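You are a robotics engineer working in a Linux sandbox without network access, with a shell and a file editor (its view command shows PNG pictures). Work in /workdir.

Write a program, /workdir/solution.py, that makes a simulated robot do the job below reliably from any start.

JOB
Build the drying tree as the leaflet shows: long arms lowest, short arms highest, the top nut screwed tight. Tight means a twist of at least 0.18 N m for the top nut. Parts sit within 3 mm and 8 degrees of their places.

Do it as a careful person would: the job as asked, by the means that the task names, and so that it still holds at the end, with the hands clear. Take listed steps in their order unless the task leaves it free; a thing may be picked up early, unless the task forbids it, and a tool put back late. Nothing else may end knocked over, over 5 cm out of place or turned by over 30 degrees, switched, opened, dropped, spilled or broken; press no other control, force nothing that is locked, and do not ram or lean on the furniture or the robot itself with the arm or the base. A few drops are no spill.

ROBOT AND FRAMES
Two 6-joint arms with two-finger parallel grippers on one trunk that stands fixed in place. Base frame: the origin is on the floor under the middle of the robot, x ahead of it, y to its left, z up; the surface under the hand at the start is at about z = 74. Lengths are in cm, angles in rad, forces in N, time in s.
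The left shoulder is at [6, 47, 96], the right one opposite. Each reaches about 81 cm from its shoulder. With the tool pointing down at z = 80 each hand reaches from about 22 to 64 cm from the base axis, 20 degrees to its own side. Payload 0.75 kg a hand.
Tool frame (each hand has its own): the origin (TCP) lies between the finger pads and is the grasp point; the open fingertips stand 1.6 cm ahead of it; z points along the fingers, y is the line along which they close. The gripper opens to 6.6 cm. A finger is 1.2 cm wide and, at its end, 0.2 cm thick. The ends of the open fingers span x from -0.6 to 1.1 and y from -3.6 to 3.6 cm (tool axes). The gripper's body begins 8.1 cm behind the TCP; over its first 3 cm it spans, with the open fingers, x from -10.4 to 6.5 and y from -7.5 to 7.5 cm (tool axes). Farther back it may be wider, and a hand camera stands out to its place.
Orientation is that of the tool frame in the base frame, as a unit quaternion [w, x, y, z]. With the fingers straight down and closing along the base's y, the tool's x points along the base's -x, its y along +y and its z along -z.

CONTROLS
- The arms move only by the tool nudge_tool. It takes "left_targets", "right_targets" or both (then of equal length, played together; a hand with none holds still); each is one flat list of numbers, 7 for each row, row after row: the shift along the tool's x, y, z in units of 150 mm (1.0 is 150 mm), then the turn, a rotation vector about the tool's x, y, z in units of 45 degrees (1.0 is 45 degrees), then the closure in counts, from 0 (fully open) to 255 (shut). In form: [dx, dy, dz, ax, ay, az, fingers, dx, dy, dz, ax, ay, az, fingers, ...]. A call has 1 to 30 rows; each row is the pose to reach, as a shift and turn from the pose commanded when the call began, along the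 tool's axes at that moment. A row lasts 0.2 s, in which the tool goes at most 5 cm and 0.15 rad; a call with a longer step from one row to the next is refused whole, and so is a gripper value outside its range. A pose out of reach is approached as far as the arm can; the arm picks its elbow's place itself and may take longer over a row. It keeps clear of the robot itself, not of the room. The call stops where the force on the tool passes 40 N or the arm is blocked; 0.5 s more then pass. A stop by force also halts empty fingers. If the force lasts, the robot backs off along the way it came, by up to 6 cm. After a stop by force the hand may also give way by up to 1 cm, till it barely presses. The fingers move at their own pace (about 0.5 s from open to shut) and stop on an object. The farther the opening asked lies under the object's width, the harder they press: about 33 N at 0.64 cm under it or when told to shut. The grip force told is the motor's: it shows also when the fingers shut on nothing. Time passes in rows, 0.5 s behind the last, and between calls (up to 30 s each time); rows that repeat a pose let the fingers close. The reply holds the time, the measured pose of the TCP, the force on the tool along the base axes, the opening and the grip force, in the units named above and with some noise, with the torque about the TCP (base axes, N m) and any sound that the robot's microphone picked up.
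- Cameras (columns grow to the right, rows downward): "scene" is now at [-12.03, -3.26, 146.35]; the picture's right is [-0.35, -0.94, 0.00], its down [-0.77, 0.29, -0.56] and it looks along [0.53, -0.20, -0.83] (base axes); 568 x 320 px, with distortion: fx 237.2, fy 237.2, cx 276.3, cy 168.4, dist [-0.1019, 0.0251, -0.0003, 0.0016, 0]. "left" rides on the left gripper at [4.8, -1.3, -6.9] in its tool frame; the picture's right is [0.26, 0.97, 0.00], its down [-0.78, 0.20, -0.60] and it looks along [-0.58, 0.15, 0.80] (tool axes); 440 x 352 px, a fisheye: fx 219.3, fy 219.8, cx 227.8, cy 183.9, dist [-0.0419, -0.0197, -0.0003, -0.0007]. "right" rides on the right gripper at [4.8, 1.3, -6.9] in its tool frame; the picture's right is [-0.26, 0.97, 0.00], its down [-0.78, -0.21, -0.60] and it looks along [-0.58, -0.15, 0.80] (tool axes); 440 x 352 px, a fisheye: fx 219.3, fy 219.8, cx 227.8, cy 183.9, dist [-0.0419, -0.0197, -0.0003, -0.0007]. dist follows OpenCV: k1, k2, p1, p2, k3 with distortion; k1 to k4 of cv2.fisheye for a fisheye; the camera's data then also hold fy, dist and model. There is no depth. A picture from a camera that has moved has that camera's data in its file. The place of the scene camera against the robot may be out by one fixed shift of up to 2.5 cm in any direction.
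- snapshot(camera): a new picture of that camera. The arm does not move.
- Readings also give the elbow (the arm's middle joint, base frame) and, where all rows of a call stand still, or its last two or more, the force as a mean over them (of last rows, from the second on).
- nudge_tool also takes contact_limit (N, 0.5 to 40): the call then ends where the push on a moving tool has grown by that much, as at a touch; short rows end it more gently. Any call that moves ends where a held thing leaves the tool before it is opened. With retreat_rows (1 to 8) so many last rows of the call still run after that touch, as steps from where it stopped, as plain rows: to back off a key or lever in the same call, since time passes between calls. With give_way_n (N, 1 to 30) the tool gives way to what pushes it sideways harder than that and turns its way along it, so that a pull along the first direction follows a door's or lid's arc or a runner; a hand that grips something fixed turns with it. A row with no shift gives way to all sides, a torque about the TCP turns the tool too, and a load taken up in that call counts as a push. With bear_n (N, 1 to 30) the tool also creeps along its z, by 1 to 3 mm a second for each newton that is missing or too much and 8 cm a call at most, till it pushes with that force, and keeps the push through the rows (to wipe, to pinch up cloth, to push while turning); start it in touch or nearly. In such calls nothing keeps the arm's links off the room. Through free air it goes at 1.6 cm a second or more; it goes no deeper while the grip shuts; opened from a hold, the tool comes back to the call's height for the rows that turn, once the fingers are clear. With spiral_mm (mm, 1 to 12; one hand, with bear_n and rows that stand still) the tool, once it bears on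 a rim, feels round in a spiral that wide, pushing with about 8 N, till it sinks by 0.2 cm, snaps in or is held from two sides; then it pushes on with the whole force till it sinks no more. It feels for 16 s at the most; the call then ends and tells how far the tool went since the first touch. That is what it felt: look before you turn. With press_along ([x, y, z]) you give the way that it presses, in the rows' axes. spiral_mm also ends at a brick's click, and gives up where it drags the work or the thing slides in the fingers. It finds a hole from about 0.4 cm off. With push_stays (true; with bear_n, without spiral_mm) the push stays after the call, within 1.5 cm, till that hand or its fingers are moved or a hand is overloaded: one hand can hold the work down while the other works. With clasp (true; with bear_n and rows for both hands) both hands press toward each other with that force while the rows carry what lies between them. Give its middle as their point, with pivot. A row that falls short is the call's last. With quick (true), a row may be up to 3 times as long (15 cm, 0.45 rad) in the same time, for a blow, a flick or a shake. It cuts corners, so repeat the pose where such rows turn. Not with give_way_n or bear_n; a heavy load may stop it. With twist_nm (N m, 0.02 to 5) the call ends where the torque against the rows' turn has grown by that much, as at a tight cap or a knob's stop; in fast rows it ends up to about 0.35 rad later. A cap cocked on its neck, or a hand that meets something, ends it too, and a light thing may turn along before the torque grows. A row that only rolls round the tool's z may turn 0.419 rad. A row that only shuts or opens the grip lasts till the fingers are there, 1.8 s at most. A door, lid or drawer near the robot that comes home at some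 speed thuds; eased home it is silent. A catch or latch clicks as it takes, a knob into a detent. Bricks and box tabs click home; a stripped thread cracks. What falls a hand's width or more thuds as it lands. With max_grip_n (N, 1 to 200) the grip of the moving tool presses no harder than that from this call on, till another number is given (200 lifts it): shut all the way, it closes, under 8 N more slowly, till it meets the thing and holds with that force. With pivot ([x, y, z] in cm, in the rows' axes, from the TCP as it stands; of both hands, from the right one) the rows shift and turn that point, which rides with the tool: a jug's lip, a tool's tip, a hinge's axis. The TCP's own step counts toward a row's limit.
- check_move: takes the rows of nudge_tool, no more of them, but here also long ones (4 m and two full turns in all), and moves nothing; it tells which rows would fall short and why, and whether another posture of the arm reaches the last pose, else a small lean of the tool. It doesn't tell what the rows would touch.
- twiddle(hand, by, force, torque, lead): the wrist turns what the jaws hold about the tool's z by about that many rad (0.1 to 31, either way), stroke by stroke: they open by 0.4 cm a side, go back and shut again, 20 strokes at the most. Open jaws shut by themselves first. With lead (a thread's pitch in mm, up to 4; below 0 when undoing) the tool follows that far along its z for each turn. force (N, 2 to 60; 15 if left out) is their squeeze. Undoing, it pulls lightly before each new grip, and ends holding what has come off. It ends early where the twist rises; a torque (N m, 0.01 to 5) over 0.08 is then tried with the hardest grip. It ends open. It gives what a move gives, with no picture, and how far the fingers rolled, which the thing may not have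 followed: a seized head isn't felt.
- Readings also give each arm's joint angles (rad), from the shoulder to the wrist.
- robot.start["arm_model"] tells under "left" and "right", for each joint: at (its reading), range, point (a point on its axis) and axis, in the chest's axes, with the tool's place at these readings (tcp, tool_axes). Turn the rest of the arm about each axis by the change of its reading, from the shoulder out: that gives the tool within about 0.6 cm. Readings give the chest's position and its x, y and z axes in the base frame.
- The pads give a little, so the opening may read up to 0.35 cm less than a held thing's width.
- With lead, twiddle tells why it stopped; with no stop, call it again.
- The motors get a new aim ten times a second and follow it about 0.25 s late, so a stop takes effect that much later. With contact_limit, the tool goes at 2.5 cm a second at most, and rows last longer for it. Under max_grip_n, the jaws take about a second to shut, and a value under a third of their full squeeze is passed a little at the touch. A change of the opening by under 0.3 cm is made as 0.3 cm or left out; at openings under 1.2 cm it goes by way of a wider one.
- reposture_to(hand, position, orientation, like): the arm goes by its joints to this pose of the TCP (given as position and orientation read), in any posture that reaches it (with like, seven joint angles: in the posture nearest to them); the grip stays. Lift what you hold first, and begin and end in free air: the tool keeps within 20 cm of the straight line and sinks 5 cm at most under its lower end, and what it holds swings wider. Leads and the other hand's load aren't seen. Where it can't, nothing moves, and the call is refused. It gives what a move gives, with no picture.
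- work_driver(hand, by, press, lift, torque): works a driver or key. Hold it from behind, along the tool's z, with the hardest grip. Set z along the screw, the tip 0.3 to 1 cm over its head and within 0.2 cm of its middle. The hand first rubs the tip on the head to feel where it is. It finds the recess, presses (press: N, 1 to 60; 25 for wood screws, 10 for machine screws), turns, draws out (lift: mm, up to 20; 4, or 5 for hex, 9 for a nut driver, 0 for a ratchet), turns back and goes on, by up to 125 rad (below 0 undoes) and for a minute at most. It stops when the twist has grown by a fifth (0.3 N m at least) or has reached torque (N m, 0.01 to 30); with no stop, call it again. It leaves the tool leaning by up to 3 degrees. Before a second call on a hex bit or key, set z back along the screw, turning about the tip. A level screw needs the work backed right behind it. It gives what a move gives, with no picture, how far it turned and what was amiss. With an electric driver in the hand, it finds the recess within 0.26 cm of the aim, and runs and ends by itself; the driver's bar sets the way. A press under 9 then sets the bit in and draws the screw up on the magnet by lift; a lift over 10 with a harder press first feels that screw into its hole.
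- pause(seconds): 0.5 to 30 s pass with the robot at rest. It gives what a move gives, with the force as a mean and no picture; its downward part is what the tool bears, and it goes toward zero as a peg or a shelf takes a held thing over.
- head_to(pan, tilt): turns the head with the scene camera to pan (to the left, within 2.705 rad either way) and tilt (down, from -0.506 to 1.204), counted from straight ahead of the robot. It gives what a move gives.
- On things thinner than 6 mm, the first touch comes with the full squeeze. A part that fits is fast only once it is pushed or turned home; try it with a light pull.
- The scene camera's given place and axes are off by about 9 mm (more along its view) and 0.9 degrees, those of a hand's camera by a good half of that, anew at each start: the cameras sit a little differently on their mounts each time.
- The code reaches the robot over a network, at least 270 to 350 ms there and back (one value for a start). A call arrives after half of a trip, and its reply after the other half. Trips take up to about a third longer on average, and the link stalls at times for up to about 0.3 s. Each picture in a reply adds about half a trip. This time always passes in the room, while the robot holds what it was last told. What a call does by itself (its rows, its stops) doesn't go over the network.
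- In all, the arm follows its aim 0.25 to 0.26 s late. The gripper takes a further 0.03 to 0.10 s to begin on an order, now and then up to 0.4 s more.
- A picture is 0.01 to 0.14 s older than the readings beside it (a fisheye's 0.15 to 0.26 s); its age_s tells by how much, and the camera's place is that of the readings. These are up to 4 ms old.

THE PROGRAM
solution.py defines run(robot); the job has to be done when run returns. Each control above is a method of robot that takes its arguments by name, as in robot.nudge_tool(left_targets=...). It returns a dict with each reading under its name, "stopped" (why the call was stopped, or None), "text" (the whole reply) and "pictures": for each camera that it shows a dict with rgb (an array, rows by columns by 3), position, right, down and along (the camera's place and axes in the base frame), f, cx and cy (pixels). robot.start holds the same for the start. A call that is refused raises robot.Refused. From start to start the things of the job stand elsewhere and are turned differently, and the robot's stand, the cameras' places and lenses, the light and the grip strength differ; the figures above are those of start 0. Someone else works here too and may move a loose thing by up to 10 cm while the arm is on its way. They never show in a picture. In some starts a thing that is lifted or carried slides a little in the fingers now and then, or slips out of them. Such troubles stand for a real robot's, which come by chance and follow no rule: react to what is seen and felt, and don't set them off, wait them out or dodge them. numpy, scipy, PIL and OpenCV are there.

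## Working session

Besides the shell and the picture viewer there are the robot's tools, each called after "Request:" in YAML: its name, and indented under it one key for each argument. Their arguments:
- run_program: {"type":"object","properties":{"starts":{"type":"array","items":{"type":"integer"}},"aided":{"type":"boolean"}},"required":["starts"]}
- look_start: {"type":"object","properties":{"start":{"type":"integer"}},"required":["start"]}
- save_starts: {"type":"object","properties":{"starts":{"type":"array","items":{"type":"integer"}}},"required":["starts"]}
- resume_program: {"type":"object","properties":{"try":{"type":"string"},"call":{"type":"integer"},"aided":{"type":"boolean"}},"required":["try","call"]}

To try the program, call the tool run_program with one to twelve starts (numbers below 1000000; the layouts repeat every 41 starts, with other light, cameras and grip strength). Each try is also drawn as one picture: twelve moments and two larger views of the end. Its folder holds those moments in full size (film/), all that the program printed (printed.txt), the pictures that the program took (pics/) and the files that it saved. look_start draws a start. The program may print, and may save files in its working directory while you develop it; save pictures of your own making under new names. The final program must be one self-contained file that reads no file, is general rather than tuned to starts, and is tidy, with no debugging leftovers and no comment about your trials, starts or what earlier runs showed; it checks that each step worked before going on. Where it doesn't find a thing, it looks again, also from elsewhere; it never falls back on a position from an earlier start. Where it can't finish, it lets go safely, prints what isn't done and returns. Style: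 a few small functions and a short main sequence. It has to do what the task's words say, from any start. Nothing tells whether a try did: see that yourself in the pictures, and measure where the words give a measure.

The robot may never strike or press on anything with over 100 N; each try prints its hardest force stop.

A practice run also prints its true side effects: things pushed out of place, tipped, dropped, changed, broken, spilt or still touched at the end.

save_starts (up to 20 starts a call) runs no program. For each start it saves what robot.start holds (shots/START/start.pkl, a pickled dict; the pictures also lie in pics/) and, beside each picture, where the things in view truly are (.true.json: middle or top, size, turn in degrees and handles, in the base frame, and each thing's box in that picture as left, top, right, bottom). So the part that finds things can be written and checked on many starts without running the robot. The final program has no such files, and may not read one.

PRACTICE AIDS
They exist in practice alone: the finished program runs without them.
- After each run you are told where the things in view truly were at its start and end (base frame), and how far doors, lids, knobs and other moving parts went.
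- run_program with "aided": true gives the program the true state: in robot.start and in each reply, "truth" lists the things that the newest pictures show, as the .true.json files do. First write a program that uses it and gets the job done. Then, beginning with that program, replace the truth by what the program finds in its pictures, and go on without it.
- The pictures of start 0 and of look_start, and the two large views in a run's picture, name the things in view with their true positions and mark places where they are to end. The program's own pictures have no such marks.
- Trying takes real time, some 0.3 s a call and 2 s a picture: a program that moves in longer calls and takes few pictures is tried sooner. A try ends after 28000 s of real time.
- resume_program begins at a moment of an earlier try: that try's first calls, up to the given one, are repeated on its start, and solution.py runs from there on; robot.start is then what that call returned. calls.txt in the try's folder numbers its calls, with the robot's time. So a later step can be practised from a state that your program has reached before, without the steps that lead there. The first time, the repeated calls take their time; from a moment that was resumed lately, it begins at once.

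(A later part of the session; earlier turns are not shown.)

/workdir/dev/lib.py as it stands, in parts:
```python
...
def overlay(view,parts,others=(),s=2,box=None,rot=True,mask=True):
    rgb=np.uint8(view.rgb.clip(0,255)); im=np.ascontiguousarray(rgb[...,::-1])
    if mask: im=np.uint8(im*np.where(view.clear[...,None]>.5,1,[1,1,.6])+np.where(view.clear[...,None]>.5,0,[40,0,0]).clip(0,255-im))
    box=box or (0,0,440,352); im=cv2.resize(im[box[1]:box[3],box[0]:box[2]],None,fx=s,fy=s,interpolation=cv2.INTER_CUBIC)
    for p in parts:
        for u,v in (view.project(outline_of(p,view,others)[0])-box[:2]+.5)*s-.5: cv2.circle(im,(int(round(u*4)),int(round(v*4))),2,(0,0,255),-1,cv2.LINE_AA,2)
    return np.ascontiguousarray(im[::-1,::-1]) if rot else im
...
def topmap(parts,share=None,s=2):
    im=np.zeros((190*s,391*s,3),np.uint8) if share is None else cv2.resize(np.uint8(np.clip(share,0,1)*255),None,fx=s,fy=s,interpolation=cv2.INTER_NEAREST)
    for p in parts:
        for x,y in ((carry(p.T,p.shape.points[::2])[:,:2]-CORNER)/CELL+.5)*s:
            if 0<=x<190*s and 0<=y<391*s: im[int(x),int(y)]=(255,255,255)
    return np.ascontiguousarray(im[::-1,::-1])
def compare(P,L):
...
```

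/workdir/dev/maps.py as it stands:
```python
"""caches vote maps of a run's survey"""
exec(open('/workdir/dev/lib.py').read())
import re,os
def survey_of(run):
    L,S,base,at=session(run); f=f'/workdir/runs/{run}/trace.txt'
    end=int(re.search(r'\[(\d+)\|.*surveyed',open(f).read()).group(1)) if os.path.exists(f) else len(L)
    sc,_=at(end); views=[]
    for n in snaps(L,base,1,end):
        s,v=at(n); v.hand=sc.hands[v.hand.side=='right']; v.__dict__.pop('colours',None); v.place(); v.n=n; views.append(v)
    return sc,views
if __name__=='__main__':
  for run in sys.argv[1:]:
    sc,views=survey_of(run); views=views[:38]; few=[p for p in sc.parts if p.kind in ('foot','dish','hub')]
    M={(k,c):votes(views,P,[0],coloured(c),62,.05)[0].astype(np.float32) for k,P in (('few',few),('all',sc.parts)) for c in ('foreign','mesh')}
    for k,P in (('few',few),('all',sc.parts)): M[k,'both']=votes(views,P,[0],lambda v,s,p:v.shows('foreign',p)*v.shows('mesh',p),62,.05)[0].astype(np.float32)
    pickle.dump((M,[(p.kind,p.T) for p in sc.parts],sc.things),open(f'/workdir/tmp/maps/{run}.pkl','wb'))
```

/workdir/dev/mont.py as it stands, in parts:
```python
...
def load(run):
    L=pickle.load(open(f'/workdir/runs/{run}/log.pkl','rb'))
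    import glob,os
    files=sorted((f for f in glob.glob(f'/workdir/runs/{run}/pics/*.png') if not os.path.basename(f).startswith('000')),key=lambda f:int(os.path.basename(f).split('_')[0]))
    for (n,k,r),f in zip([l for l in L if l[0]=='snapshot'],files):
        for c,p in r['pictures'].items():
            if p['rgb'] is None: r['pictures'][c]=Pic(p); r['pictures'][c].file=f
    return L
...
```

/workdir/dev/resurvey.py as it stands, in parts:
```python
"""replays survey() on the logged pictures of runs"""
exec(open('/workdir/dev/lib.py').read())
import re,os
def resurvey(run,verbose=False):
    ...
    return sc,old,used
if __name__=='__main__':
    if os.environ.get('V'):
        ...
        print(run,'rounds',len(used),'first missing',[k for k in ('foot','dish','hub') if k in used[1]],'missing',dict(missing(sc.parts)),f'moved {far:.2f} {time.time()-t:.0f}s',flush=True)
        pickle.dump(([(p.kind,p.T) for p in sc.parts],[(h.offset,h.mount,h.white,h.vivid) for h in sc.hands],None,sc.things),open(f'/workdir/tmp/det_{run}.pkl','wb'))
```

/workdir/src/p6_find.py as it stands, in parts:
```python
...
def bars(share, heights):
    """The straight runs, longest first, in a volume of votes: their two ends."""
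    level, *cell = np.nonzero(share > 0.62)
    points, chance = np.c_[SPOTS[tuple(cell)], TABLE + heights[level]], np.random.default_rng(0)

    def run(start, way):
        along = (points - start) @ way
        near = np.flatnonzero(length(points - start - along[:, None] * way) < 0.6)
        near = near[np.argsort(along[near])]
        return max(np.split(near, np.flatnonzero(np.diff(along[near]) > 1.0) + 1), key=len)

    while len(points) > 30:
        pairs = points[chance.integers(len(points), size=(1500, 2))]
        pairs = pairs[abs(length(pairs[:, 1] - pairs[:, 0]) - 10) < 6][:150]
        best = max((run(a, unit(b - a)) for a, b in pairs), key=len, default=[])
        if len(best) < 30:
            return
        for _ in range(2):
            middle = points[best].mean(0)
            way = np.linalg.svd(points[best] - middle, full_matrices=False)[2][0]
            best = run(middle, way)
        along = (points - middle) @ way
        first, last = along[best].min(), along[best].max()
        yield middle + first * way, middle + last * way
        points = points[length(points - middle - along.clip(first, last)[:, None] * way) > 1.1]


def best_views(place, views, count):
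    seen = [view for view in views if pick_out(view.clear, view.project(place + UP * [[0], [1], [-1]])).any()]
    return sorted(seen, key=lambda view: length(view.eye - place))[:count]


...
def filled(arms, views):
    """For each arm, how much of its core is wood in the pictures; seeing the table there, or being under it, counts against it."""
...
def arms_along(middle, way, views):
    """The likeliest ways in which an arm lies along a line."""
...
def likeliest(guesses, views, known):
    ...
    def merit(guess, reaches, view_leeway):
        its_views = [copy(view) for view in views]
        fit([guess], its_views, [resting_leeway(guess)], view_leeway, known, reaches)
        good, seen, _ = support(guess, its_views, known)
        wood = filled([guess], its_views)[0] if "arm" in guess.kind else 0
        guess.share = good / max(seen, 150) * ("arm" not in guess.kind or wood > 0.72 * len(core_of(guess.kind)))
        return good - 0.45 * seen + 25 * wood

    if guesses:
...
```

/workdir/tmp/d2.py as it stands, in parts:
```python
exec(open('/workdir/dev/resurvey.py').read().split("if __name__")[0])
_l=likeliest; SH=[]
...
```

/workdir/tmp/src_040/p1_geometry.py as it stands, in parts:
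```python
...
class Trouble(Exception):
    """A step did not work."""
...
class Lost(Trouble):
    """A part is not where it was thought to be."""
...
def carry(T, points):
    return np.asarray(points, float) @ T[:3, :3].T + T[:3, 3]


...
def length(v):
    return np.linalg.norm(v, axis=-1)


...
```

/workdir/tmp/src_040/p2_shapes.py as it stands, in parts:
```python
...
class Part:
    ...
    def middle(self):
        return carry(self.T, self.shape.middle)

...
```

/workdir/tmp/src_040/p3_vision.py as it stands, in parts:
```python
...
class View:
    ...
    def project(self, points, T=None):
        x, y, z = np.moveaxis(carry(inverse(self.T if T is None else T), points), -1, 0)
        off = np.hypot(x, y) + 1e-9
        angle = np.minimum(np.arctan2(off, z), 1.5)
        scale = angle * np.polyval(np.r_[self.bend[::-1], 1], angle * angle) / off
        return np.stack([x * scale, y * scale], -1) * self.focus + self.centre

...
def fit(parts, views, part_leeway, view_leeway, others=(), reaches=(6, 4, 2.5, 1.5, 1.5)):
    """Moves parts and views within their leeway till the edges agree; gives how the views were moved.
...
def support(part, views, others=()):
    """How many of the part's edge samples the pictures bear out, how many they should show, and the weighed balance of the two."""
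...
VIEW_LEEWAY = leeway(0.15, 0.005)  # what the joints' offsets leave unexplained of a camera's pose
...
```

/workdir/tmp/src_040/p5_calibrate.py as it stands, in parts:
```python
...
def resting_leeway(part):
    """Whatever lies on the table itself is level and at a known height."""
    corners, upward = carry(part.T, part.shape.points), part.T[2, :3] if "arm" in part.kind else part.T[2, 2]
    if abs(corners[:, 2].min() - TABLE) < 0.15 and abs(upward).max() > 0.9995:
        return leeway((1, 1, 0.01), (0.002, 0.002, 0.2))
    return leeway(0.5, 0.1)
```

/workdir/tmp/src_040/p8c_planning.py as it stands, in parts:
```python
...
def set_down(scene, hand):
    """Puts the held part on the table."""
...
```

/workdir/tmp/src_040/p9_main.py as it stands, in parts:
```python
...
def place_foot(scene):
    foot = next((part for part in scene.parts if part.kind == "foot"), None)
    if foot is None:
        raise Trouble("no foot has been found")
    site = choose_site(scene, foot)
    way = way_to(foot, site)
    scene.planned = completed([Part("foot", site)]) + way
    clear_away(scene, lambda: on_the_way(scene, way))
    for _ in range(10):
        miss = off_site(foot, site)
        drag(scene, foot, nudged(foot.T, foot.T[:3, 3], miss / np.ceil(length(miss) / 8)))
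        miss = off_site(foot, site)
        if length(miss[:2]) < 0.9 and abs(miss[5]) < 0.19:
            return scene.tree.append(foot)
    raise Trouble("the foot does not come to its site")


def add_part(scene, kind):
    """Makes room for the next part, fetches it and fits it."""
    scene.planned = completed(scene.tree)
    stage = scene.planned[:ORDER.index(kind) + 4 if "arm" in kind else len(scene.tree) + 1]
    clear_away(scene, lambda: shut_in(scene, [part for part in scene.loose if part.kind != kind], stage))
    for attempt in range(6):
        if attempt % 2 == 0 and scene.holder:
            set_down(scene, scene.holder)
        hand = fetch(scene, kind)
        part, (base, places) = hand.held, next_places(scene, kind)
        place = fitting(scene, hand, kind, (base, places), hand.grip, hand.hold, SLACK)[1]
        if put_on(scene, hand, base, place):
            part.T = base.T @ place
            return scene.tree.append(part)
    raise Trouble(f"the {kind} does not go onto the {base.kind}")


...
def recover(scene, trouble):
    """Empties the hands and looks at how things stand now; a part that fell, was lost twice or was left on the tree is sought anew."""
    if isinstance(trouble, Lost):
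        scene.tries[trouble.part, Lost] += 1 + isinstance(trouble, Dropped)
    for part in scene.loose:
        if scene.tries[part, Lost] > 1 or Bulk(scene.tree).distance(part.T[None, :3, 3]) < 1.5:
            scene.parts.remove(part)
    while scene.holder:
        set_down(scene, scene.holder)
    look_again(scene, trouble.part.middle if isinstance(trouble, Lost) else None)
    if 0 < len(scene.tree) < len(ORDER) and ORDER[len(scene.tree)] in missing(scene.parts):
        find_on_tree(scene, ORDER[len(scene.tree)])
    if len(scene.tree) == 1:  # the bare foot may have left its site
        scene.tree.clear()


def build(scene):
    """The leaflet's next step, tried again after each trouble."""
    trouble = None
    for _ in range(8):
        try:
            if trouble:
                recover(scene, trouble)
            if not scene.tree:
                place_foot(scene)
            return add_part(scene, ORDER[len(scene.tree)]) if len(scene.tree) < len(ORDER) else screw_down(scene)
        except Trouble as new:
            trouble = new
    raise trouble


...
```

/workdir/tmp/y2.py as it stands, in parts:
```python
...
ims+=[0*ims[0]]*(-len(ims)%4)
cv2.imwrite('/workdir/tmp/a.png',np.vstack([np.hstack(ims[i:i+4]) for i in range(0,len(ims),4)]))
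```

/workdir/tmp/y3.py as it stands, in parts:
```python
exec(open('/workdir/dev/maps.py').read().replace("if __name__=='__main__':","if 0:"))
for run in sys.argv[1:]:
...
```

Request:
run_program:
  starts: [227,273,264,275,248,206,234,233,250,245]
  aided: true

```text
start 227: the program ran to its end; ended at 195 s after 89 calls; force stops 0; side effects: none; picture: runs/045_start227/film.png
truly, at the start (base frame, cm): drying tree foot middle [36.6, 4.6, 76.9], turned 70.0 degrees; drip dish middle [66.0, 26.9, 74.8], turned 86.0 degrees; post middle [48.5, -9.2, 80.1], turned -71.0 degrees; hub middle [60.0, -5.3, 75.0], turned -141.0 degrees; long arm middle [37.3, 23.8, 76.5], turned 8.0 degrees; long arm middle [39.3, -16.5, 74.6], turned 2.0 degrees; long arm middle [36.8, 27.3, 76.5], turned 8.0 degrees; long arm middle [33.9, -28.6, 76.5], turned 1.0 degrees; post middle [61.3, -15.6, 80.1], turned -70.0 degrees; hub middle [56.3, -42.7, 75.0], turned -15.0 degrees; medium arm middle [34.8, 30.7, 76.5], turned 8.0 degrees; medium arm middle [32.5, -32.2, 76.5], turned 1.0 degrees; medium arm middle [34.3, 34.2, 76.5], turned 8.0 degrees; medium arm middle [32.5, -35.8, 76.5], turned 1.0 degrees; threaded top post middle [46.1, -35.0, 79.5], turned -71.0 degrees; hub middle [49.3, -25.5, 75.0], turned -9.0 degrees
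truly, at the end (base frame, cm): drying tree foot middle [36.6, 4.6, 76.9], turned 70.0 degrees; drip dish middle [66.0, 26.9, 74.8], turned 86.0 degrees; post middle [48.5, -9.2, 80.1], turned -71.0 degrees; hub middle [60.0, -5.3, 75.0], turned -141.0 degrees; long arm middle [37.3, 23.8, 76.5], turned 8.0 degrees; long arm middle [39.3, -16.5, 74.6], turned 2.0 degrees; long arm middle [36.8, 27.3, 76.5], turned 8.0 degrees; long arm middle [33.9, -28.6, 76.5], turned 1.0 degrees; post middle [61.3, -15.6, 80.1], turned -70.0 degrees; hub middle [56.3, -42.7, 75.0], turned -15.0 degrees; medium arm middle [34.8, 30.7, 76.5], turned 8.0 degrees; medium arm middle [32.5, -32.2, 76.5], turned 1.0 degrees; medium arm middle [34.3, 34.2, 76.5], turned 8.0 degrees; medium arm middle [32.5, -35.8, 76.5], turned 1.0 degrees; threaded top post middle [46.1, -35.0, 79.5], turned -71.0 degrees; hub middle [49.3, -25.5, 75.0], turned -9.0 degrees
[89] surveyed 21 {} pics 38
[89] end; real 446 s, cpu 68 s, 302 MB

start 273: the program ran to its end; ended at 208 s after 92 calls; force stops 0; side effects: none; picture: runs/045_start273/film.png
truly, at the start (base frame, cm): drying tree foot middle [53.9, -11.2, 76.9], turned -90.0 degrees; drip dish middle [57.0, 21.0, 74.8], turned -112.0 degrees; post middle [65.2, -13.7, 80.1], turned -116.0 degrees; hub middle [59.9, 3.0, 75.0], turned 3.0 degrees; long arm middle [35.1, 18.8, 76.5], turned 0.0 degrees; long arm middle [35.2, -27.8, 76.5], turned 4.0 degrees; long arm middle [31.8, 9.4, 74.6], turned 23.0 degrees; long arm middle [35.5, -31.4, 76.5], turned 4.0 degrees; post middle [49.9, -24.4, 80.1], turned -77.0 degrees; hub middle [39.2, -7.2, 75.0], turned -86.0 degrees; medium arm middle [36.9, 6.5, 74.6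], turned 26.0 degrees; medium arm middle [34.2, -35.1, 76.5], turned 4.0 degrees; medium arm middle [42.9, 42.0, 74.6], turned 146.0 degrees; medium arm middle [34.4, -38.7, 76.5], turned 4.0 degrees; threaded top post middle [62.2, -37.3, 79.5], turned -106.0 degrees; hub middle [51.0, -35.1, 75.0], turned 155.0 degrees
truly, at the end (base frame, cm): drying tree foot middle [53.9, -11.2, 76.9], turned -90.0 degrees; drip dish middle [57.0, 21.0, 74.8], turned -112.0 degrees; post middle [65.2, -13.7, 80.1], turned -116.0 degrees; hub middle [59.9, 3.0, 75.0], turned 3.0 degrees; long arm middle [35.1, 18.8, 76.5], turned 0.0 degrees; long arm middle [35.2, -27.8, 76.5], turned 4.0 degrees; long arm middle [31.8, 9.4, 74.6], turned 23.0 degrees; long arm middle [35.5, -31.4, 76.5], turned 4.0 degrees; post middle [49.9, -24.4, 80.1], turned -77.0 degrees; hub middle [39.2, -7.2, 75.0], turned -86.0 degrees; medium arm middle [36.9, 6.5, 74.6], turned 26.0 degrees; medium arm middle [34.2, -35.1, 76.5], turned 4.0 degrees; medium arm middle [42.9, 42.0, 74.6], turned 146.0 degrees; medium arm middle [34.4, -38.7, 76.5], turned 4.0 degrees; threaded top post middle [62.2, -37.3, 79.5], turned -106.0 degrees; hub middle [51.0, -35.1, 75.0], turned 155.0 degrees
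[92] surveyed 21 {} pics 38
[92] end; real 422 s, cpu 54 s, 301 MB

start 264: the program ran to its end; ended at 308 s after 123 calls; force stops 0; side effects: none; picture: runs/045_start264/film.png
truly, at the start (base frame, cm): drying tree foot middle [46.4, -7.1, 76.9], turned -94.0 degrees; drip dish middle [59.8, 19.9, 74.8], turned -179.0 degrees; post middle [62.8, -22.3, 80.1], turned -87.0 degrees; hub middle [53.1, -24.5, 75.0], turned -72.0 degrees; long arm middle [41.1, 7.7, 74.6], turned 5.0 degrees; long arm middle [37.8, -28.0, 76.5], turned -1.0 degrees; long arm middle [42.0, 17.9, 76.5], turned -21.0 degrees; long arm middle [37.7, -31.6, 76.5], turned -1.0 degrees; post middle [54.5, -33.5, 80.1], turned -88.0 degrees; hub middle [48.2, -43.5, 75.0], turned -92.0 degrees; medium arm middle [41.9, 21.8, 76.5], turned -21.0 degrees; medium arm middle [36.1, -35.2, 76.5], turned -1.0 degrees; medium arm middle [43.1, 25.2, 76.5], turned -21.0 degrees; medium arm middle [39.4, -57.7, 74.6], turned 34.0 degrees; threaded top post middle [69.4, -27.8, 79.5], turned -67.0 degrees; hub middle [68.8, -37.6, 75.0], turned 139.0 degrees
truly, at the end (base frame, cm): drying tree foot middle [46.4, -7.1, 76.9], turned -94.0 degrees; drip dish middle [59.8, 19.9, 74.8], turned -179.0 degrees; post middle [62.8, -22.3, 80.1], turned -87.0 degrees; hub middle [53.1, -24.5, 75.0], turned -72.0 degrees; long arm middle [41.1, 7.7, 74.6], turned 5.0 degrees; long arm middle [37.8, -28.0, 76.5], turned -1.0 degrees; long arm middle [42.0, 17.9, 76.5], turned -21.0 degrees; long arm middle [37.7, -31.6, 76.5], turned -1.0 degrees; post middle [54.5, -33.5, 80.1], turned -88.0 degrees; hub middle [48.2, -43.5, 75.0], turned -92.0 degrees; medium arm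 middle [41.9, 21.8, 76.5], turned -21.0 degrees; medium arm middle [36.1, -35.2, 76.5], turned -1.0 degrees; medium arm middle [43.1, 25.2, 76.5], turned -21.0 degrees; medium arm middle [39.4, -57.7, 74.6], turned 34.0 degrees; threaded top post middle [69.4, -27.8, 79.5], turned -67.0 degrees; hub middle [68.8, -37.6, 75.0], turned 139.0 degrees
[123] surveyed 21 {} pics 50
[123] end; real 561 s, cpu 138 s, 348 MB

start 275: the program ran to its end; ended at 194 s after 90 calls; force stops 0; side effects: none; picture: runs/045_start275/film.png
truly, at the start (base frame, cm): drying tree foot middle [41.4, -8.4, 76.9], turned 178.0 degrees; drip dish middle [53.7, 18.4, 74.8], turned -60.0 degrees; post middle [54.3, -24.5, 80.1], turned -115.0 degrees; hub middle [54.5, -1.3, 75.0], turned -85.0 degrees; long arm middle [31.2, 15.1, 76.5], turned 5.0 degrees; long arm middle [24.2, -9.5, 74.6], turned 107.0 degrees; long arm middle [32.5, 6.5, 74.6], turned -8.0 degrees; long arm middle [32.7, -27.7, 76.5], turned -1.0 degrees; post middle [54.7, -30.1, 80.1], turned -101.0 degrees; hub middle [46.0, -36.3, 75.0], turned 0.0 degrees; medium arm middle [29.1, 22.2, 76.5], turned 5.0 degrees; medium arm middle [31.1, -31.3, 76.5], turned -1.0 degrees; medium arm middle [28.8, 25.7, 76.5], turned 5.0 degrees; medium arm middle [31.1, -34.9, 76.5], turned -1.0 degrees; threaded top post middle [56.6, -35.2, 79.5], turned -94.0 degrees; hub middle [62.1, -46.4, 75.0], turned 177.0 degrees
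truly, at the end (base frame, cm): drying tree foot middle [41.4, -8.4, 76.9], turned 178.0 degrees; drip dish middle [53.7, 18.4, 74.8], turned -60.0 degrees; post middle [54.3, -24.5, 80.1], turned -115.0 degrees; hub middle [54.5, -1.3, 75.0], turned -85.0 degrees; long arm middle [31.2, 15.1, 76.5], turned 5.0 degrees; long arm middle [24.2, -9.5, 74.6], turned 107.0 degrees; long arm middle [32.5, 6.5, 74.6], turned -8.0 degrees; long arm middle [32.7, -27.7, 76.5], turned -1.0 degrees; post middle [54.7, -30.1, 80.1], turned -101.0 degrees; hub middle [46.0, -36.3, 75.0], turned 0.0 degrees; medium arm middle [29.1, 22.2, 76.5], turned 5.0 degrees; medium arm middle [31.1, -31.3, 76.5], turned -1.0 degrees; medium arm middle [28.8, 25.7, 76.5], turned 5.0 degrees; medium arm middle [31.1, -34.9, 76.5], turned -1.0 degrees; threaded top post middle [56.6, -35.2, 79.5], turned -94.0 degrees; hub middle [62.1, -46.4, 75.0], turned 177.0 degrees
[90] surveyed 21 {} pics 38
[90] end; real 417 s, cpu 62 s, 301 MB

start 248: the program ran to its end; ended at 207 s after 91 calls; force stops 0; side effects: none; picture: runs/045_start248/film.png
truly, at the start (base frame, cm): drying tree foot middle [42.4, -10.4, 76.9], turned -88.0 degrees; drip dish middle [53.9, 17.5, 74.8], turned 70.0 degrees; post middle [51.4, -28.2, 80.1], turned -100.0 degrees; hub middle [57.6, -20.2, 75.0], turned -131.0 degrees; long arm middle [28.6, 5.0, 74.8], turned -31.0 degrees; long arm middle [30.1, -28.4, 76.5], turned -6.0 degrees; long arm middle [28.4, 12.4, 76.5], turned -29.0 degrees; long arm middle [29.7, -32.0, 76.5], turned -6.0 degrees; post middle [45.2, -28.6, 80.1], turned -104.0 degrees; hub middle [25.6, -61.9, 75.0], turned -78.0 degrees; medium arm middle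 [26.5, -3.6, 74.6], turned -56.0 degrees; medium arm middle [27.8, -35.4, 76.5], turned -6.0 degrees; medium arm middle [30.6, 19.5, 76.5], turned -29.0 degrees; medium arm middle [27.5, -39.0, 76.5], turned -6.0 degrees; threaded top post middle [55.1, -43.1, 79.5], turned -89.0 degrees; hub middle [47.1, -40.4, 75.0], turned -131.0 degrees
truly, at the end (base frame, cm): drying tree foot middle [42.4, -10.4, 76.9], turned -88.0 degrees; drip dish middle [53.9, 17.5, 74.8], turned 70.0 degrees; post middle [51.4, -28.2, 80.1], turned -100.0 degrees; hub middle [57.6, -20.2, 75.0], turned -131.0 degrees; long arm middle [28.6, 5.0, 74.8], turned -31.0 degrees; long arm middle [30.1, -28.4, 76.5], turned -6.0 degrees; long arm middle [28.4, 12.4, 76.5], turned -29.0 degrees; long arm middle [29.7, -32.0, 76.5], turned -6.0 degrees; post middle [45.2, -28.6, 80.1], turned -104.0 degrees; hub middle [25.6, -61.9, 75.0], turned -78.0 degrees; medium arm middle [26.5, -3.6, 74.6], turned -56.0 degrees; medium arm middle [27.8, -35.4, 76.5], turned -6.0 degrees; medium arm middle [30.6, 19.5, 76.5], turned -29.0 degrees; medium arm middle [27.5, -39.0, 76.5], turned -6.0 degrees; threaded top post middle [55.1, -43.1, 79.5], turned -89.0 degrees; hub middle [47.1, -40.4, 75.0], turned -131.0 degrees
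[91] surveyed 21 {} pics 38
[91] end; real 447 s, cpu 65 s, 302 MB

start 206: the program ran to its end; ended at 204 s after 91 calls; force stops 0; side effects: none; picture: runs/045_start206/film.png
truly, at the start (base frame, cm): drying tree foot middle [41.1, -0.9, 76.9], turned 80.0 degrees; drip dish middle [58.4, 19.5, 74.8], turned -90.0 degrees; post middle [51.1, -22.4, 80.1], turned -66.0 degrees; hub middle [62.2, 3.8, 75.0], turned 80.0 degrees; long arm middle [35.4, -19.7, 74.6], turned -2.0 degrees; long arm middle [33.2, -26.7, 76.5], turned 0.0 degrees; long arm middle [34.4, 19.6, 76.5], turned 3.0 degrees; long arm middle [33.2, -30.3, 76.5], turned 0.0 degrees; post middle [62.8, -20.5, 80.1], turned -95.0 degrees; hub middle [75.2, -33.7, 75.0], turned 117.0 degrees; medium arm middle [32.7, 23.1, 76.5], turned 3.0 degrees; medium arm middle [35.7, -51.8, 74.6], turned 6.0 degrees; medium arm middle [49.1, 34.5, 74.6], turned 137.0 degrees; medium arm middle [31.6, -37.5, 76.5], turned 0.0 degrees; threaded top post middle [60.1, -37.1, 79.5], turned -55.0 degrees; hub middle [49.0, -34.6, 75.0], turned -27.0 degrees
truly, at the end (base frame, cm): drying tree foot middle [41.1, -0.9, 76.9], turned 80.0 degrees; drip dish middle [58.4, 19.5, 74.8], turned -90.0 degrees; post middle [51.1, -22.4, 80.1], turned -66.0 degrees; hub middle [62.2, 3.8, 75.0], turned 80.0 degrees; long arm middle [35.4, -19.7, 74.6], turned -2.0 degrees; long arm middle [33.2, -26.7, 76.5], turned 0.0 degrees; long arm middle [34.4, 19.6, 76.5], turned 3.0 degrees; long arm middle [33.2, -30.3, 76.5], turned 0.0 degrees; post middle [62.8, -20.5, 80.1], turned -95.0 degrees; hub middle [75.2, -33.7, 75.0], turned 117.0 degrees; medium arm middle [32.7, 23.1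, 76.5], turned 3.0 degrees; medium arm middle [35.7, -51.8, 74.6], turned 6.0 degrees; medium arm middle [49.1, 34.5, 74.6], turned 137.0 degrees; medium arm middle [31.6, -37.5, 76.5], turned 0.0 degrees; threaded top post middle [60.1, -37.1, 79.5], turned -55.0 degrees; hub middle [49.0, -34.6, 75.0], turned -27.0 degrees
[91] surveyed 21 {} pics 38
[91] end; real 419 s, cpu 58 s, 301 MB

start 234: the program ran to its end; ended at 202 s after 91 calls; force stops 0; side effects: none; picture: runs/045_start234/film.png
truly, at the start (base frame, cm): drying tree foot middle [41.4, -8.4, 76.9], turned 178.0 degrees; drip dish middle [53.7, 18.4, 74.8], turned -60.0 degrees; post middle [54.3, -24.5, 80.1], turned -115.0 degrees; hub middle [54.5, -1.3, 75.0], turned -85.0 degrees; long arm middle [31.2, 15.1, 76.5], turned 5.0 degrees; long arm middle [24.2, -9.5, 74.6], turned 107.0 degrees; long arm middle [32.5, 6.5, 74.6], turned -8.0 degrees; long arm middle [32.7, -27.7, 76.5], turned -1.0 degrees; post middle [54.7, -30.1, 80.1], turned -101.0 degrees; hub middle [46.0, -36.3, 75.0], turned 0.0 degrees; medium arm middle [29.1, 22.2, 76.5], turned 5.0 degrees; medium arm middle [31.1, -31.3, 76.5], turned -1.0 degrees; medium arm middle [28.8, 25.7, 76.5], turned 5.0 degrees; medium arm middle [31.1, -34.9, 76.5], turned -1.0 degrees; threaded top post middle [56.6, -35.2, 79.5], turned -94.0 degrees; hub middle [62.1, -46.4, 75.0], turned 177.0 degrees
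truly, at the end (base frame, cm): drying tree foot middle [41.4, -8.4, 76.9], turned 178.0 degrees; drip dish middle [53.7, 18.4, 74.8], turned -60.0 degrees; post middle [54.3, -24.5, 80.1], turned -115.0 degrees; hub middle [54.5, -1.3, 75.0], turned -85.0 degrees; long arm middle [31.2, 15.1, 76.5], turned 5.0 degrees; long arm middle [24.2, -9.5, 74.6], turned 107.0 degrees; long arm middle [32.5, 6.5, 74.6], turned -8.0 degrees; long arm middle [32.7, -27.7, 76.5], turned -1.0 degrees; post middle [54.7, -30.1, 80.1], turned -101.0 degrees; hub middle [46.0, -36.3, 75.0], turned 0.0 degrees; medium arm middle [29.1, 22.2, 76.5], turned 5.0 degrees; medium arm middle [31.1, -31.3, 76.5], turned -1.0 degrees; medium arm middle [28.8, 25.7, 76.5], turned 5.0 degrees; medium arm middle [31.1, -34.9, 76.5], turned -1.0 degrees; threaded top post middle [56.6, -35.2, 79.5], turned -94.0 degrees; hub middle [62.1, -46.4, 75.0], turned 177.0 degrees
[91] surveyed 21 {} pics 38
[91] end; real 451 s, cpu 64 s, 301 MB

start 233: the program ran to its end; ended at 193 s after 89 calls; force stops 0; side effects: none; picture: runs/045_start233/film.png
truly, at the start (base frame, cm): drying tree foot middle [39.6, 4.3, 76.9], turned 178.0 degrees; drip dish middle [57.6, 37.6, 74.8], turned -10.0 degrees; post middle [51.8, -3.8, 80.1], turned -76.0 degrees; hub middle [62.2, -41.1, 75.0], turned -148.0 degrees; long arm middle [59.7, 16.7, 74.6], turned -83.0 degrees; long arm middle [33.9, -10.0, 74.6], turned -12.0 degrees; long arm middle [35.9, 28.6, 76.5], turned -5.0 degrees; long arm middle [33.2, -22.4, 76.5], turned 1.0 degrees; post middle [62.0, -14.0, 80.1], turned -125.0 degrees; hub middle [49.2, -22.5, 75.0], turned -63.0 degrees; medium arm middle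 [45.3, 16.2, 74.6], turned 165.0 degrees; medium arm middle [31.7, -26.0, 76.5], turned 1.0 degrees; medium arm middle [35.0, 35.9, 76.5], turned -5.0 degrees; medium arm middle [31.8, -29.6, 76.5], turned 1.0 degrees; threaded top post middle [54.5, -14.4, 79.5], turned -70.0 degrees; hub middle [42.4, -38.3, 75.0], turned 152.0 degrees
truly, at the end (base frame, cm): drying tree foot middle [39.6, 4.3, 76.9], turned 178.0 degrees; drip dish middle [57.6, 37.6, 74.8], turned -10.0 degrees; post middle [51.8, -3.8, 80.1], turned -76.0 degrees; hub middle [62.2, -41.1, 75.0], turned -148.0 degrees; long arm middle [59.7, 16.7, 74.6], turned -83.0 degrees; long arm middle [33.9, -10.0, 74.6], turned -12.0 degrees; long arm middle [35.9, 28.6, 76.5], turned -5.0 degrees; long arm middle [33.2, -22.4, 76.5], turned 1.0 degrees; post middle [62.0, -14.0, 80.1], turned -125.0 degrees; hub middle [49.2, -22.5, 75.0], turned -63.0 degrees; medium arm middle [45.3, 16.2, 74.6], turned 165.0 degrees; medium arm middle [31.7, -26.0, 76.5], turned 1.0 degrees; medium arm middle [35.0, 35.9, 76.5], turned -5.0 degrees; medium arm middle [31.8, -29.6, 76.5], turned 1.0 degrees; threaded top post middle [54.5, -14.4, 79.5], turned -70.0 degrees; hub middle [42.4, -38.3, 75.0], turned 152.0 degrees
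[89] surveyed 21 {} pics 38
[89] end; real 420 s, cpu 63 s, 300 MB

start 250: the program ran to its end; ended at 196 s after 89 calls; force stops 0; side effects: none; picture: runs/045_start250/film.png
truly, at the start (base frame, cm): drying tree foot middle [50.0, 11.9, 76.9], turned 99.0 degrees; drip dish middle [52.3, 42.3, 74.8], turned -74.0 degrees; post middle [53.5, -10.3, 80.1], turned -79.0 degrees; hub middle [46.5, -12.4, 75.0], turned 166.0 degrees; long arm middle [28.7, 25.0, 74.6], turned -19.0 degrees; long arm middle [30.5, -10.4, 76.5], turned 0.0 degrees; long arm middle [31.5, 35.6, 76.5], turned 0.0 degrees; long arm middle [30.5, -14.0, 76.5], turned 0.0 degrees; post middle [62.7, -10.6, 80.1], turned -124.0 degrees; hub middle [27.8, 3.0, 75.0], turned 94.0 degrees; medium arm middle [30.0, 39.2, 76.5], turned 0.0 degrees; medium arm middle [45.5, -33.4, 74.6], turned -91.0 degrees; medium arm middle [30.0, 42.8, 76.5], turned 0.0 degrees; medium arm middle [42.9, -18.6, 74.6], turned -15.0 degrees; threaded top post middle [54.3, -24.1, 79.5], turned -86.0 degrees; hub middle [26.9, -35.7, 75.0], turned -67.0 degrees
truly, at the end (base frame, cm): drying tree foot middle [50.0, 11.9, 76.9], turned 99.0 degrees; drip dish middle [52.3, 42.3, 74.8], turned -74.0 degrees; post middle [53.5, -10.3, 80.1], turned -79.0 degrees; hub middle [46.5, -12.4, 75.0], turned 166.0 degrees; long arm middle [28.7, 25.0, 74.6], turned -19.0 degrees; long arm middle [30.5, -10.4, 76.5], turned 0.0 degrees; long arm middle [31.5, 35.6, 76.5], turned 0.0 degrees; long arm middle [30.5, -14.0, 76.5], turned 0.0 degrees; post middle [62.7, -10.6, 80.1], turned -124.0 degrees; hub middle [27.8, 3.0, 75.0], turned 94.0 degrees; medium arm middle [30.0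, 39.2, 76.5], turned 0.0 degrees; medium arm middle [45.5, -33.4, 74.6], turned -91.0 degrees; medium arm middle [30.0, 42.8, 76.5], turned 0.0 degrees; medium arm middle [42.9, -18.6, 74.6], turned -15.0 degrees; threaded top post middle [54.3, -24.1, 79.5], turned -86.0 degrees; hub middle [26.9, -35.7, 75.0], turned -67.0 degrees
[89] surveyed 21 {} pics 38
[89] end; real 449 s, cpu 66 s, 295 MB

start 245: the program ran to its end; ended at 193 s after 90 calls; force stops 0; side effects: none; picture: runs/045_start245/film.png
truly, at the start (base frame, cm): drying tree foot middle [42.0, -8.5, 76.9], turned 88.0 degrees; drip dish middle [59.8, 20.3, 74.8], turned 175.0 degrees; post middle [60.9, -14.1, 80.1], turned -124.0 degrees; hub middle [63.0, -4.2, 75.0], turned 110.0 degrees; long arm middle [31.4, 12.3, 75.1], turned -101.0 degrees; long arm middle [37.6, -26.1, 76.5], turned -8.0 degrees; long arm middle [43.8, 17.8, 74.6], turned -92.0 degrees; long arm middle [37.1, -29.7, 76.5], turned -8.0 degrees; post middle [53.0, -31.1, 80.1], turned -89.0 degrees; hub middle [58.5, -39.1, 75.0], turned -13.0 degrees; medium arm middle [57.3, 38.7, 74.6], turned -157.0 degrees; medium arm middle [35.1, -33.0, 76.5], turned -8.0 degrees; medium arm middle [35.0, 27.8, 76.5], turned 0.0 degrees; medium arm middle [34.6, -36.6, 76.5], turned -8.0 degrees; threaded top post middle [50.9, -26.6, 79.5], turned -67.0 degrees; hub middle [48.0, -41.1, 75.0], turned -174.0 degrees
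truly, at the end (base frame, cm): drying tree foot middle [42.0, -8.5, 76.9], turned 88.0 degrees; drip dish middle [59.8, 20.3, 74.8], turned 175.0 degrees; post middle [60.9, -14.1, 80.1], turned -124.0 degrees; hub middle [63.0, -4.2, 75.0], turned 110.0 degrees; long arm middle [31.4, 12.3, 75.1], turned -101.0 degrees; long arm middle [37.6, -26.1, 76.5], turned -8.0 degrees; long arm middle [43.8, 17.8, 74.6], turned -92.0 degrees; long arm middle [37.1, -29.7, 76.5], turned -8.0 degrees; post middle [53.0, -31.1, 80.1], turned -89.0 degrees; hub middle [58.5, -39.1, 75.0], turned -13.0 degrees; medium arm middle [57.3, 38.7, 74.6], turned -157.0 degrees; medium arm middle [35.1, -33.0, 76.5], turned -8.0 degrees; medium arm middle [35.0, 27.8, 76.5], turned 0.0 degrees; medium arm middle [34.6, -36.6, 76.5], turned -8.0 degrees; threaded top post middle [50.9, -26.6, 79.5], turned -67.0 degrees; hub middle [48.0, -41.1, 75.0], turned -174.0 degrees
[90] surveyed 21 {} pics 38
[90] end; real 422 s, cpu 58 s, 302 MB
```

```bash
cd /workdir; cat > tmp/y5.py <<'E'
exec(open('/workdir/dev/lib.py').read())
import shutil
ims=[]
for d in sorted(glob.glob('/workdir/runs/045_*')+glob.glob('/workdir/runs/039_*'))[::-1]:
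    run=d.split('/')[-1]; P,H,V,things=pickle.load(open(d+'/det.pkl','rb')); P=[Part(*p) for p in P]; shutil.copy(d+'/det.pkl',f'/workdir/tmp/det_{run}.pkl')
    bad=compare(P,load(run))
    if bad: print(run,bad)
    im=topmap(P,np.dstack([things[0][1]==0,0*things[0][1],things[1][1]==0])*.7,s=1).copy(); cv2.putText(im,run,(2,185),0,.45,(255,255,0),1); ims.append(im)
cv2.imwrite('/workdir/tmp/a.png',np.vstack([np.hstack(ims[i:i+4]) for i in range(0,12,4)]))
E
python3 tmp/y5.py; V=1 OMP_NUM_THREADS=1 python3 - <<'E'
import sys; sys.argv=['x']
exec(open('/workdir/dev/resurvey.py').read().replace("if __name__=='__main__':","if 0:"))
sc,old,used=resurvey('045_start264'); print(used[1:]); print([(p.kind,round(float(p.share),2)) for p in sc.parts])
E
```

```text
045_start250 ['BAD long arm [30.5, -14.0, 76.5] d=[ 0.11 -0.06  1.01] tilt 179/0 yaw -180']
[{'post': 2, 'long arm': 4, 'medium arm': 4, 'top post': 1, 'short arm': 4, 'nut': 1}, {'long arm': 4, 'medium arm': 4, 'short arm': 4}]
[('foot', 0.71), ('dish', 0.73), ('hub', 0.76), ('hub', 0.74), ('hub', 0.74), ('nut', 0.73), ('top post', 0.76), ('post', 0.72), ('post', 0.7), ('long arm', 0.89), ('medium arm', 0.83), ('medium arm', 0.79), ('medium arm', 0.84), ('long arm', 0.77), ('medium arm', 0.84), ('long arm', 0.81), ('long arm', 0.89), ('short arm', 0.84), ('short arm', 0.82), ('short arm', 0.86), ('short arm', 0.83)]
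```

View /workdir/tmp/a.png

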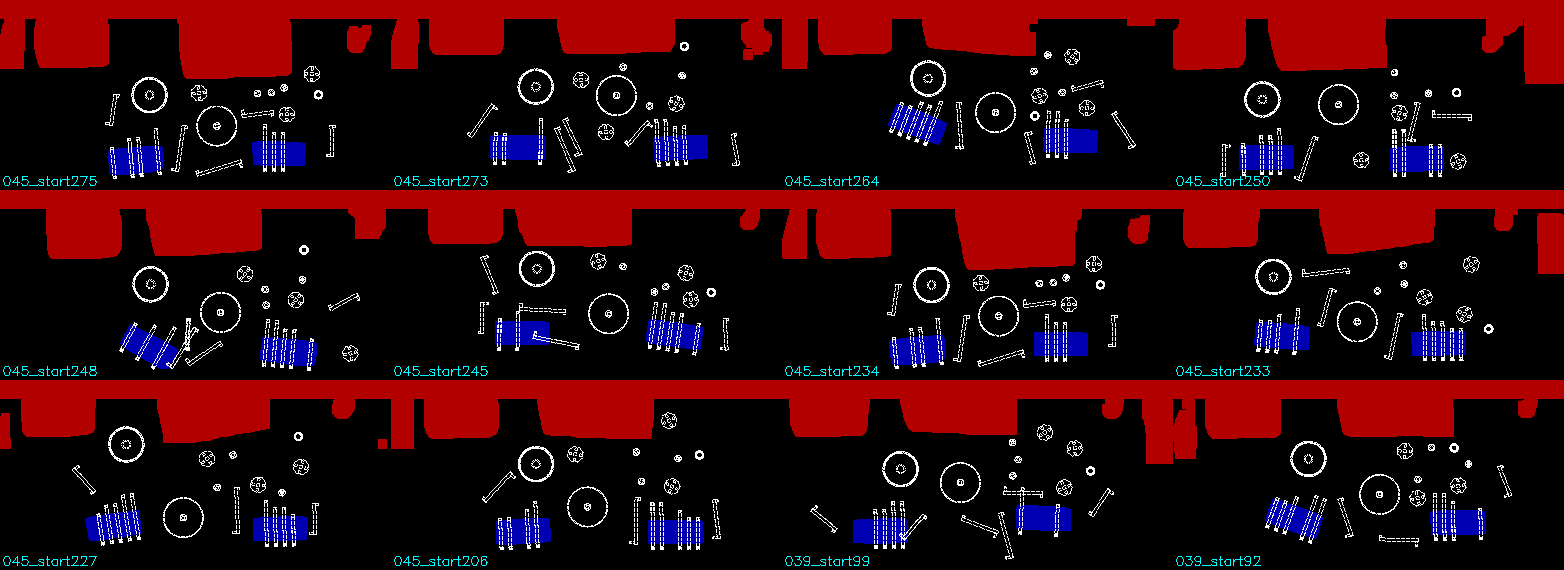

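```bash
cd /workdir && cat > tmp/y6.py <<'E'
exec(open('/workdir/dev/maps.py').read().replace("if __name__=='__main__':","if 0:"))
sc,views=survey_of('045_start250')
bad=min(sc.parts,key=lambda p:length(p.middle-[30.5,-14,76.5])); known=[p for p in sc.parts if p is not bad]
print([p.kind for p in sc.parts].index('long arm'),sc.parts.index(bad),[(h.white,h.vivid) for h in sc.hands])
near=best_views(bad.middle,views,9)
G=arms_along(carry(bad.T,(bad.shape.middle[0],0,.6)),bad.T[:3,0],near)[:6]
for g,f in zip(G,filled(G,near)):
    vs=[copy(v) for v in near[:8]]; fit([g],vs,[resting_leeway(g)],[],known,(6,3)); a=support(g,vs,known); fa=filled([g],vs)
    fit([g],vs,[resting_leeway(g)],[VIEW_LEEWAY/3]*8,known,(3,2,1.5)); b=support(g,vs,known)
    print(g.kind,g.T[:3,3],g.T[:3,2],round(f,1),a[:2],fa,b[:2],filled([g],vs),b[0]-.45*b[1]+25*filled([g],vs))
ims=[]
for v in near[:8]:
    c=v.project(bad.middle).astype(int).clip(90,[350,262]); ims.append(overlay(v,[bad],known,s=2,box=(c[0]-90,c[1]-90,c[0]+90,c[1]+90),mask=False))
cv2.imwrite('/workdir/tmp/a.png',np.vstack([np.hstack(ims[:4]),np.hstack(ims[4:])]))
E
python3 tmp/y6.py
```

```text
9 9 [(array([162.19, 175.52, 181.67], dtype=float32), np.float32(0.79007703)), (array([123.33, 136.75, 142.27], dtype=float32), np.float32(0.88513786))]
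long arm [ 21.9  -14.08  76.31] [-0.    0.02  1.  ] 67.9 [1028.36 1698.  ] [67.43] [1408.53 1716.  ] [67.46] [2322.84]
long arm [ 39.34 -13.98  77.5 ] [ 0.   -0.02 -1.  ] 67.3 [1068.22 1743.  ] [67.26] [1415.82 1732.  ] [66.71] [2304.06]
long arm [ 22.   -14.06  77.39] [ 0.01 -0.02 -1.  ] 65.0 [1087.73 1818.  ] [66.24] [1339.52 1732.  ] [65.92] [2208.14]
long arm [ 21.95 -13.94  77.15] [ 0.05 -0.73  0.68] 63.2 [ 666.04 1762.  ] [63.91] [ 692.7 1759. ] [64.12] [1504.09]
long arm [ 21.89 -14.26  76.46] [0.   0.22 0.98] 62.3 [ 881.24 1805.  ] [67.18] [1246.52 1783.  ] [67.45] [2130.41]
long arm [ 21.99 -13.98  77.65] [ 0.   -0.3  -0.95] 61.6 [ 881.31 1819.  ] [63.25] [1037.84 1725.  ] [66.47] [1923.23]
```

View /workdir/tmp/a.png

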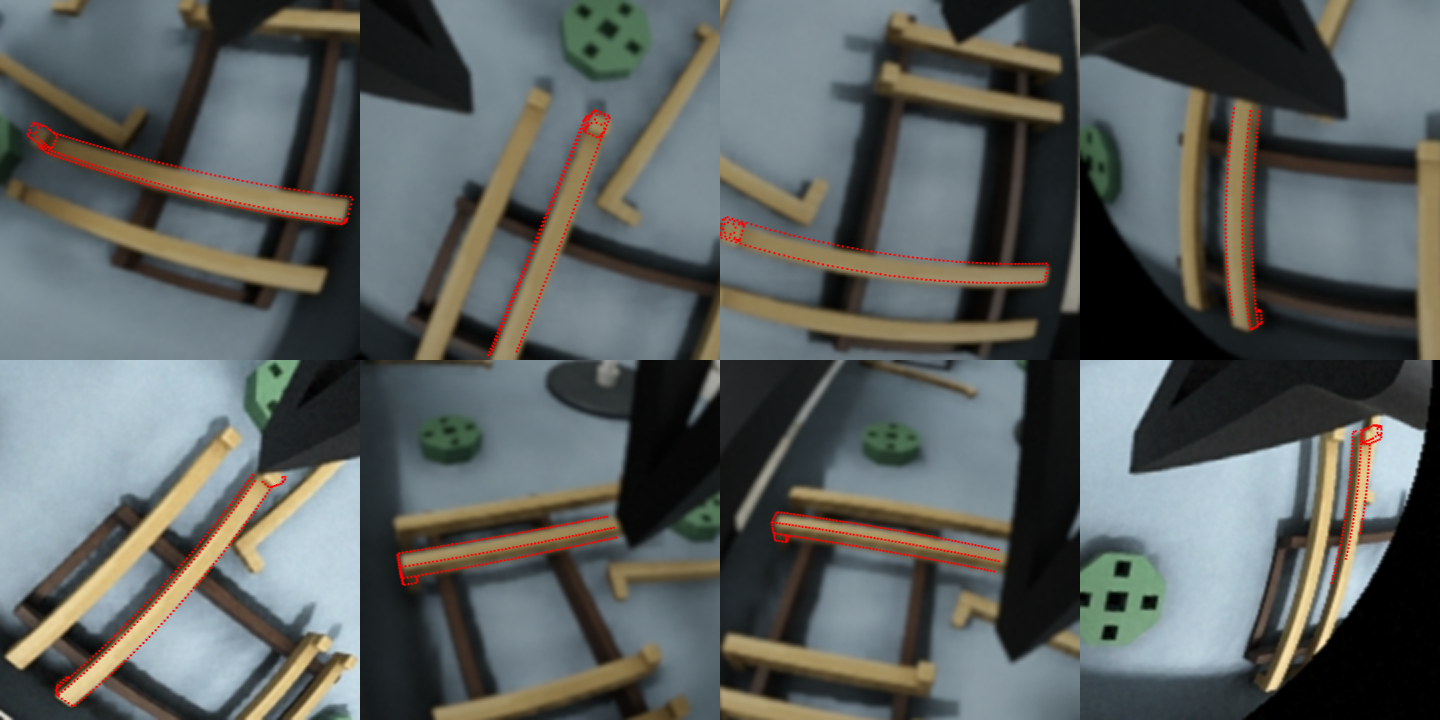

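```bash
cd /workdir && python3 - <<'E'
def sub(f,a,b):
    s=open(f).read(); assert s.count(a)==1,(f,a,s.count(a)); open(f,'w').write(s.replace(a,b))
sub('src/p6_find.py',"        return good - 0.45 * seen + 25 * wood\n",
"        return good - 0.45 * seen + 25 * wood - 100 * (guess.T[2, 2] < -0.8 and wood > 0)  # an arm looks much the same upside down\n")
sub('src/p9_main.py','''    for attempt in range(6):
        if attempt % 2 == 0 and scene.holder:
            set_down(scene, scene.holder)
''','''    for _ in range(2):
''')
sub('src/p9_main.py','''raise Trouble(f"the {kind} does not go onto the {base.kind}")''','''raise Lost(part, f"does not go onto the {base.kind}")''')
sub('src/p9_main.py','''    while scene.holder:
        set_down(scene, scene.holder)
    look_again''','''    look_again''')
sub('src/p9_main.py','''isinstance(trouble, Dropped)
''','''isinstance(trouble, Dropped)
    while scene.holder:
        set_down(scene, scene.holder)
''')
sub('src/p9_main.py','for _ in range(8):\n        try','for _ in range(10):\n        try')
E
sed -n 1,58p src/p1_geometry.py; TO=280 timeout 560 dev/drun.sh 045_start273 045_start264 040_start64 045_start248 045_start206 045_start245
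```

```text
"""Builds the drying tree: foot, dish, three storeys (post, hub, four arms) and the top nut.

Lengths are in cm and angles in rad. A pose is a 4x4 matrix in the base frame. Every part is found
by fitting its edges in the hand cameras' pictures; every move is checked against all known parts.
"""
import itertools
from collections import Counter
from contextlib import suppress
from copy import copy
from functools import cache, cached_property, partial

import cv2
import numpy as np
from scipy import ndimage
from scipy.linalg import block_diag
from scipy.optimize import least_squares
from scipy.spatial.distance import cdist

TABLE = 74.0


class Trouble(Exception):
    """A step did not work."""


class NoWay(Trouble):
    """A move was not begun, as things stand in its way."""


class Lost(Trouble):
    """A part is not where it was thought to be."""

    def __init__(self, part, why):
        super().__init__(f"the {part.kind} {why}")
        self.part = part


class Dropped(Lost):
    """A part has left the jaws."""


# ------------------------------------------------------------------ poses and the arms' geometry

def pose(place=(0, 0, 0), turn=(0, 0, 0)):
    """The pose with this place and this rotation (a vector or a matrix)."""
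    T = np.eye(4)
    T[:3, 3] = place
    T[:3, :3] = turn if np.ndim(turn) == 2 else cv2.Rodrigues(np.array(turn, float))[0]
    return T


def spin(axis, angle):
    """A turn about the x (0), y (1) or z (2) axis."""
    T, i, j = np.eye(4), (axis + 1) % 3, (axis + 2) % 3
    T[i, i] = T[j, j] = np.cos(angle)
    T[j, i] = np.sin(angle)
    T[i, j] = -T[j, i]
    return T
045_start273: [1234|2854s|129c] DONE takes 35 hand 9/9 put 3 trouble 0 clear 0 left 3 site [ 32.18 -10.4   -0.23]
045_start264: [1275|2965s|134c] DONE takes 37 hand 13/13 put 2 trouble 0 clear 0 left 4 site [31.12 -7.87  0.61]
040_start64: [1082|2554s|86c] DONE takes 29 hand 8/8 put 0 trouble 0 clear 0 left 3 site [31.12 -7.87  0.61]
045_start248: [1383|3140s|145c] DONE takes 40 hand 15/15 put 3 trouble 0 clear 0 left 1 site [ 39.22 -14.46   0.38]
045_start206: [1010|2403s|69c] DONE takes 27 hand 5/5 put 0 trouble 0 clear 0 left 6 site [31.12 -7.87  1.39]
045_start245: [1061|2490s|78c] DONE takes 29 hand 6/6 put 1 trouble 0 clear 0 left 3 site [31.12 -7.87 -0.18]
```

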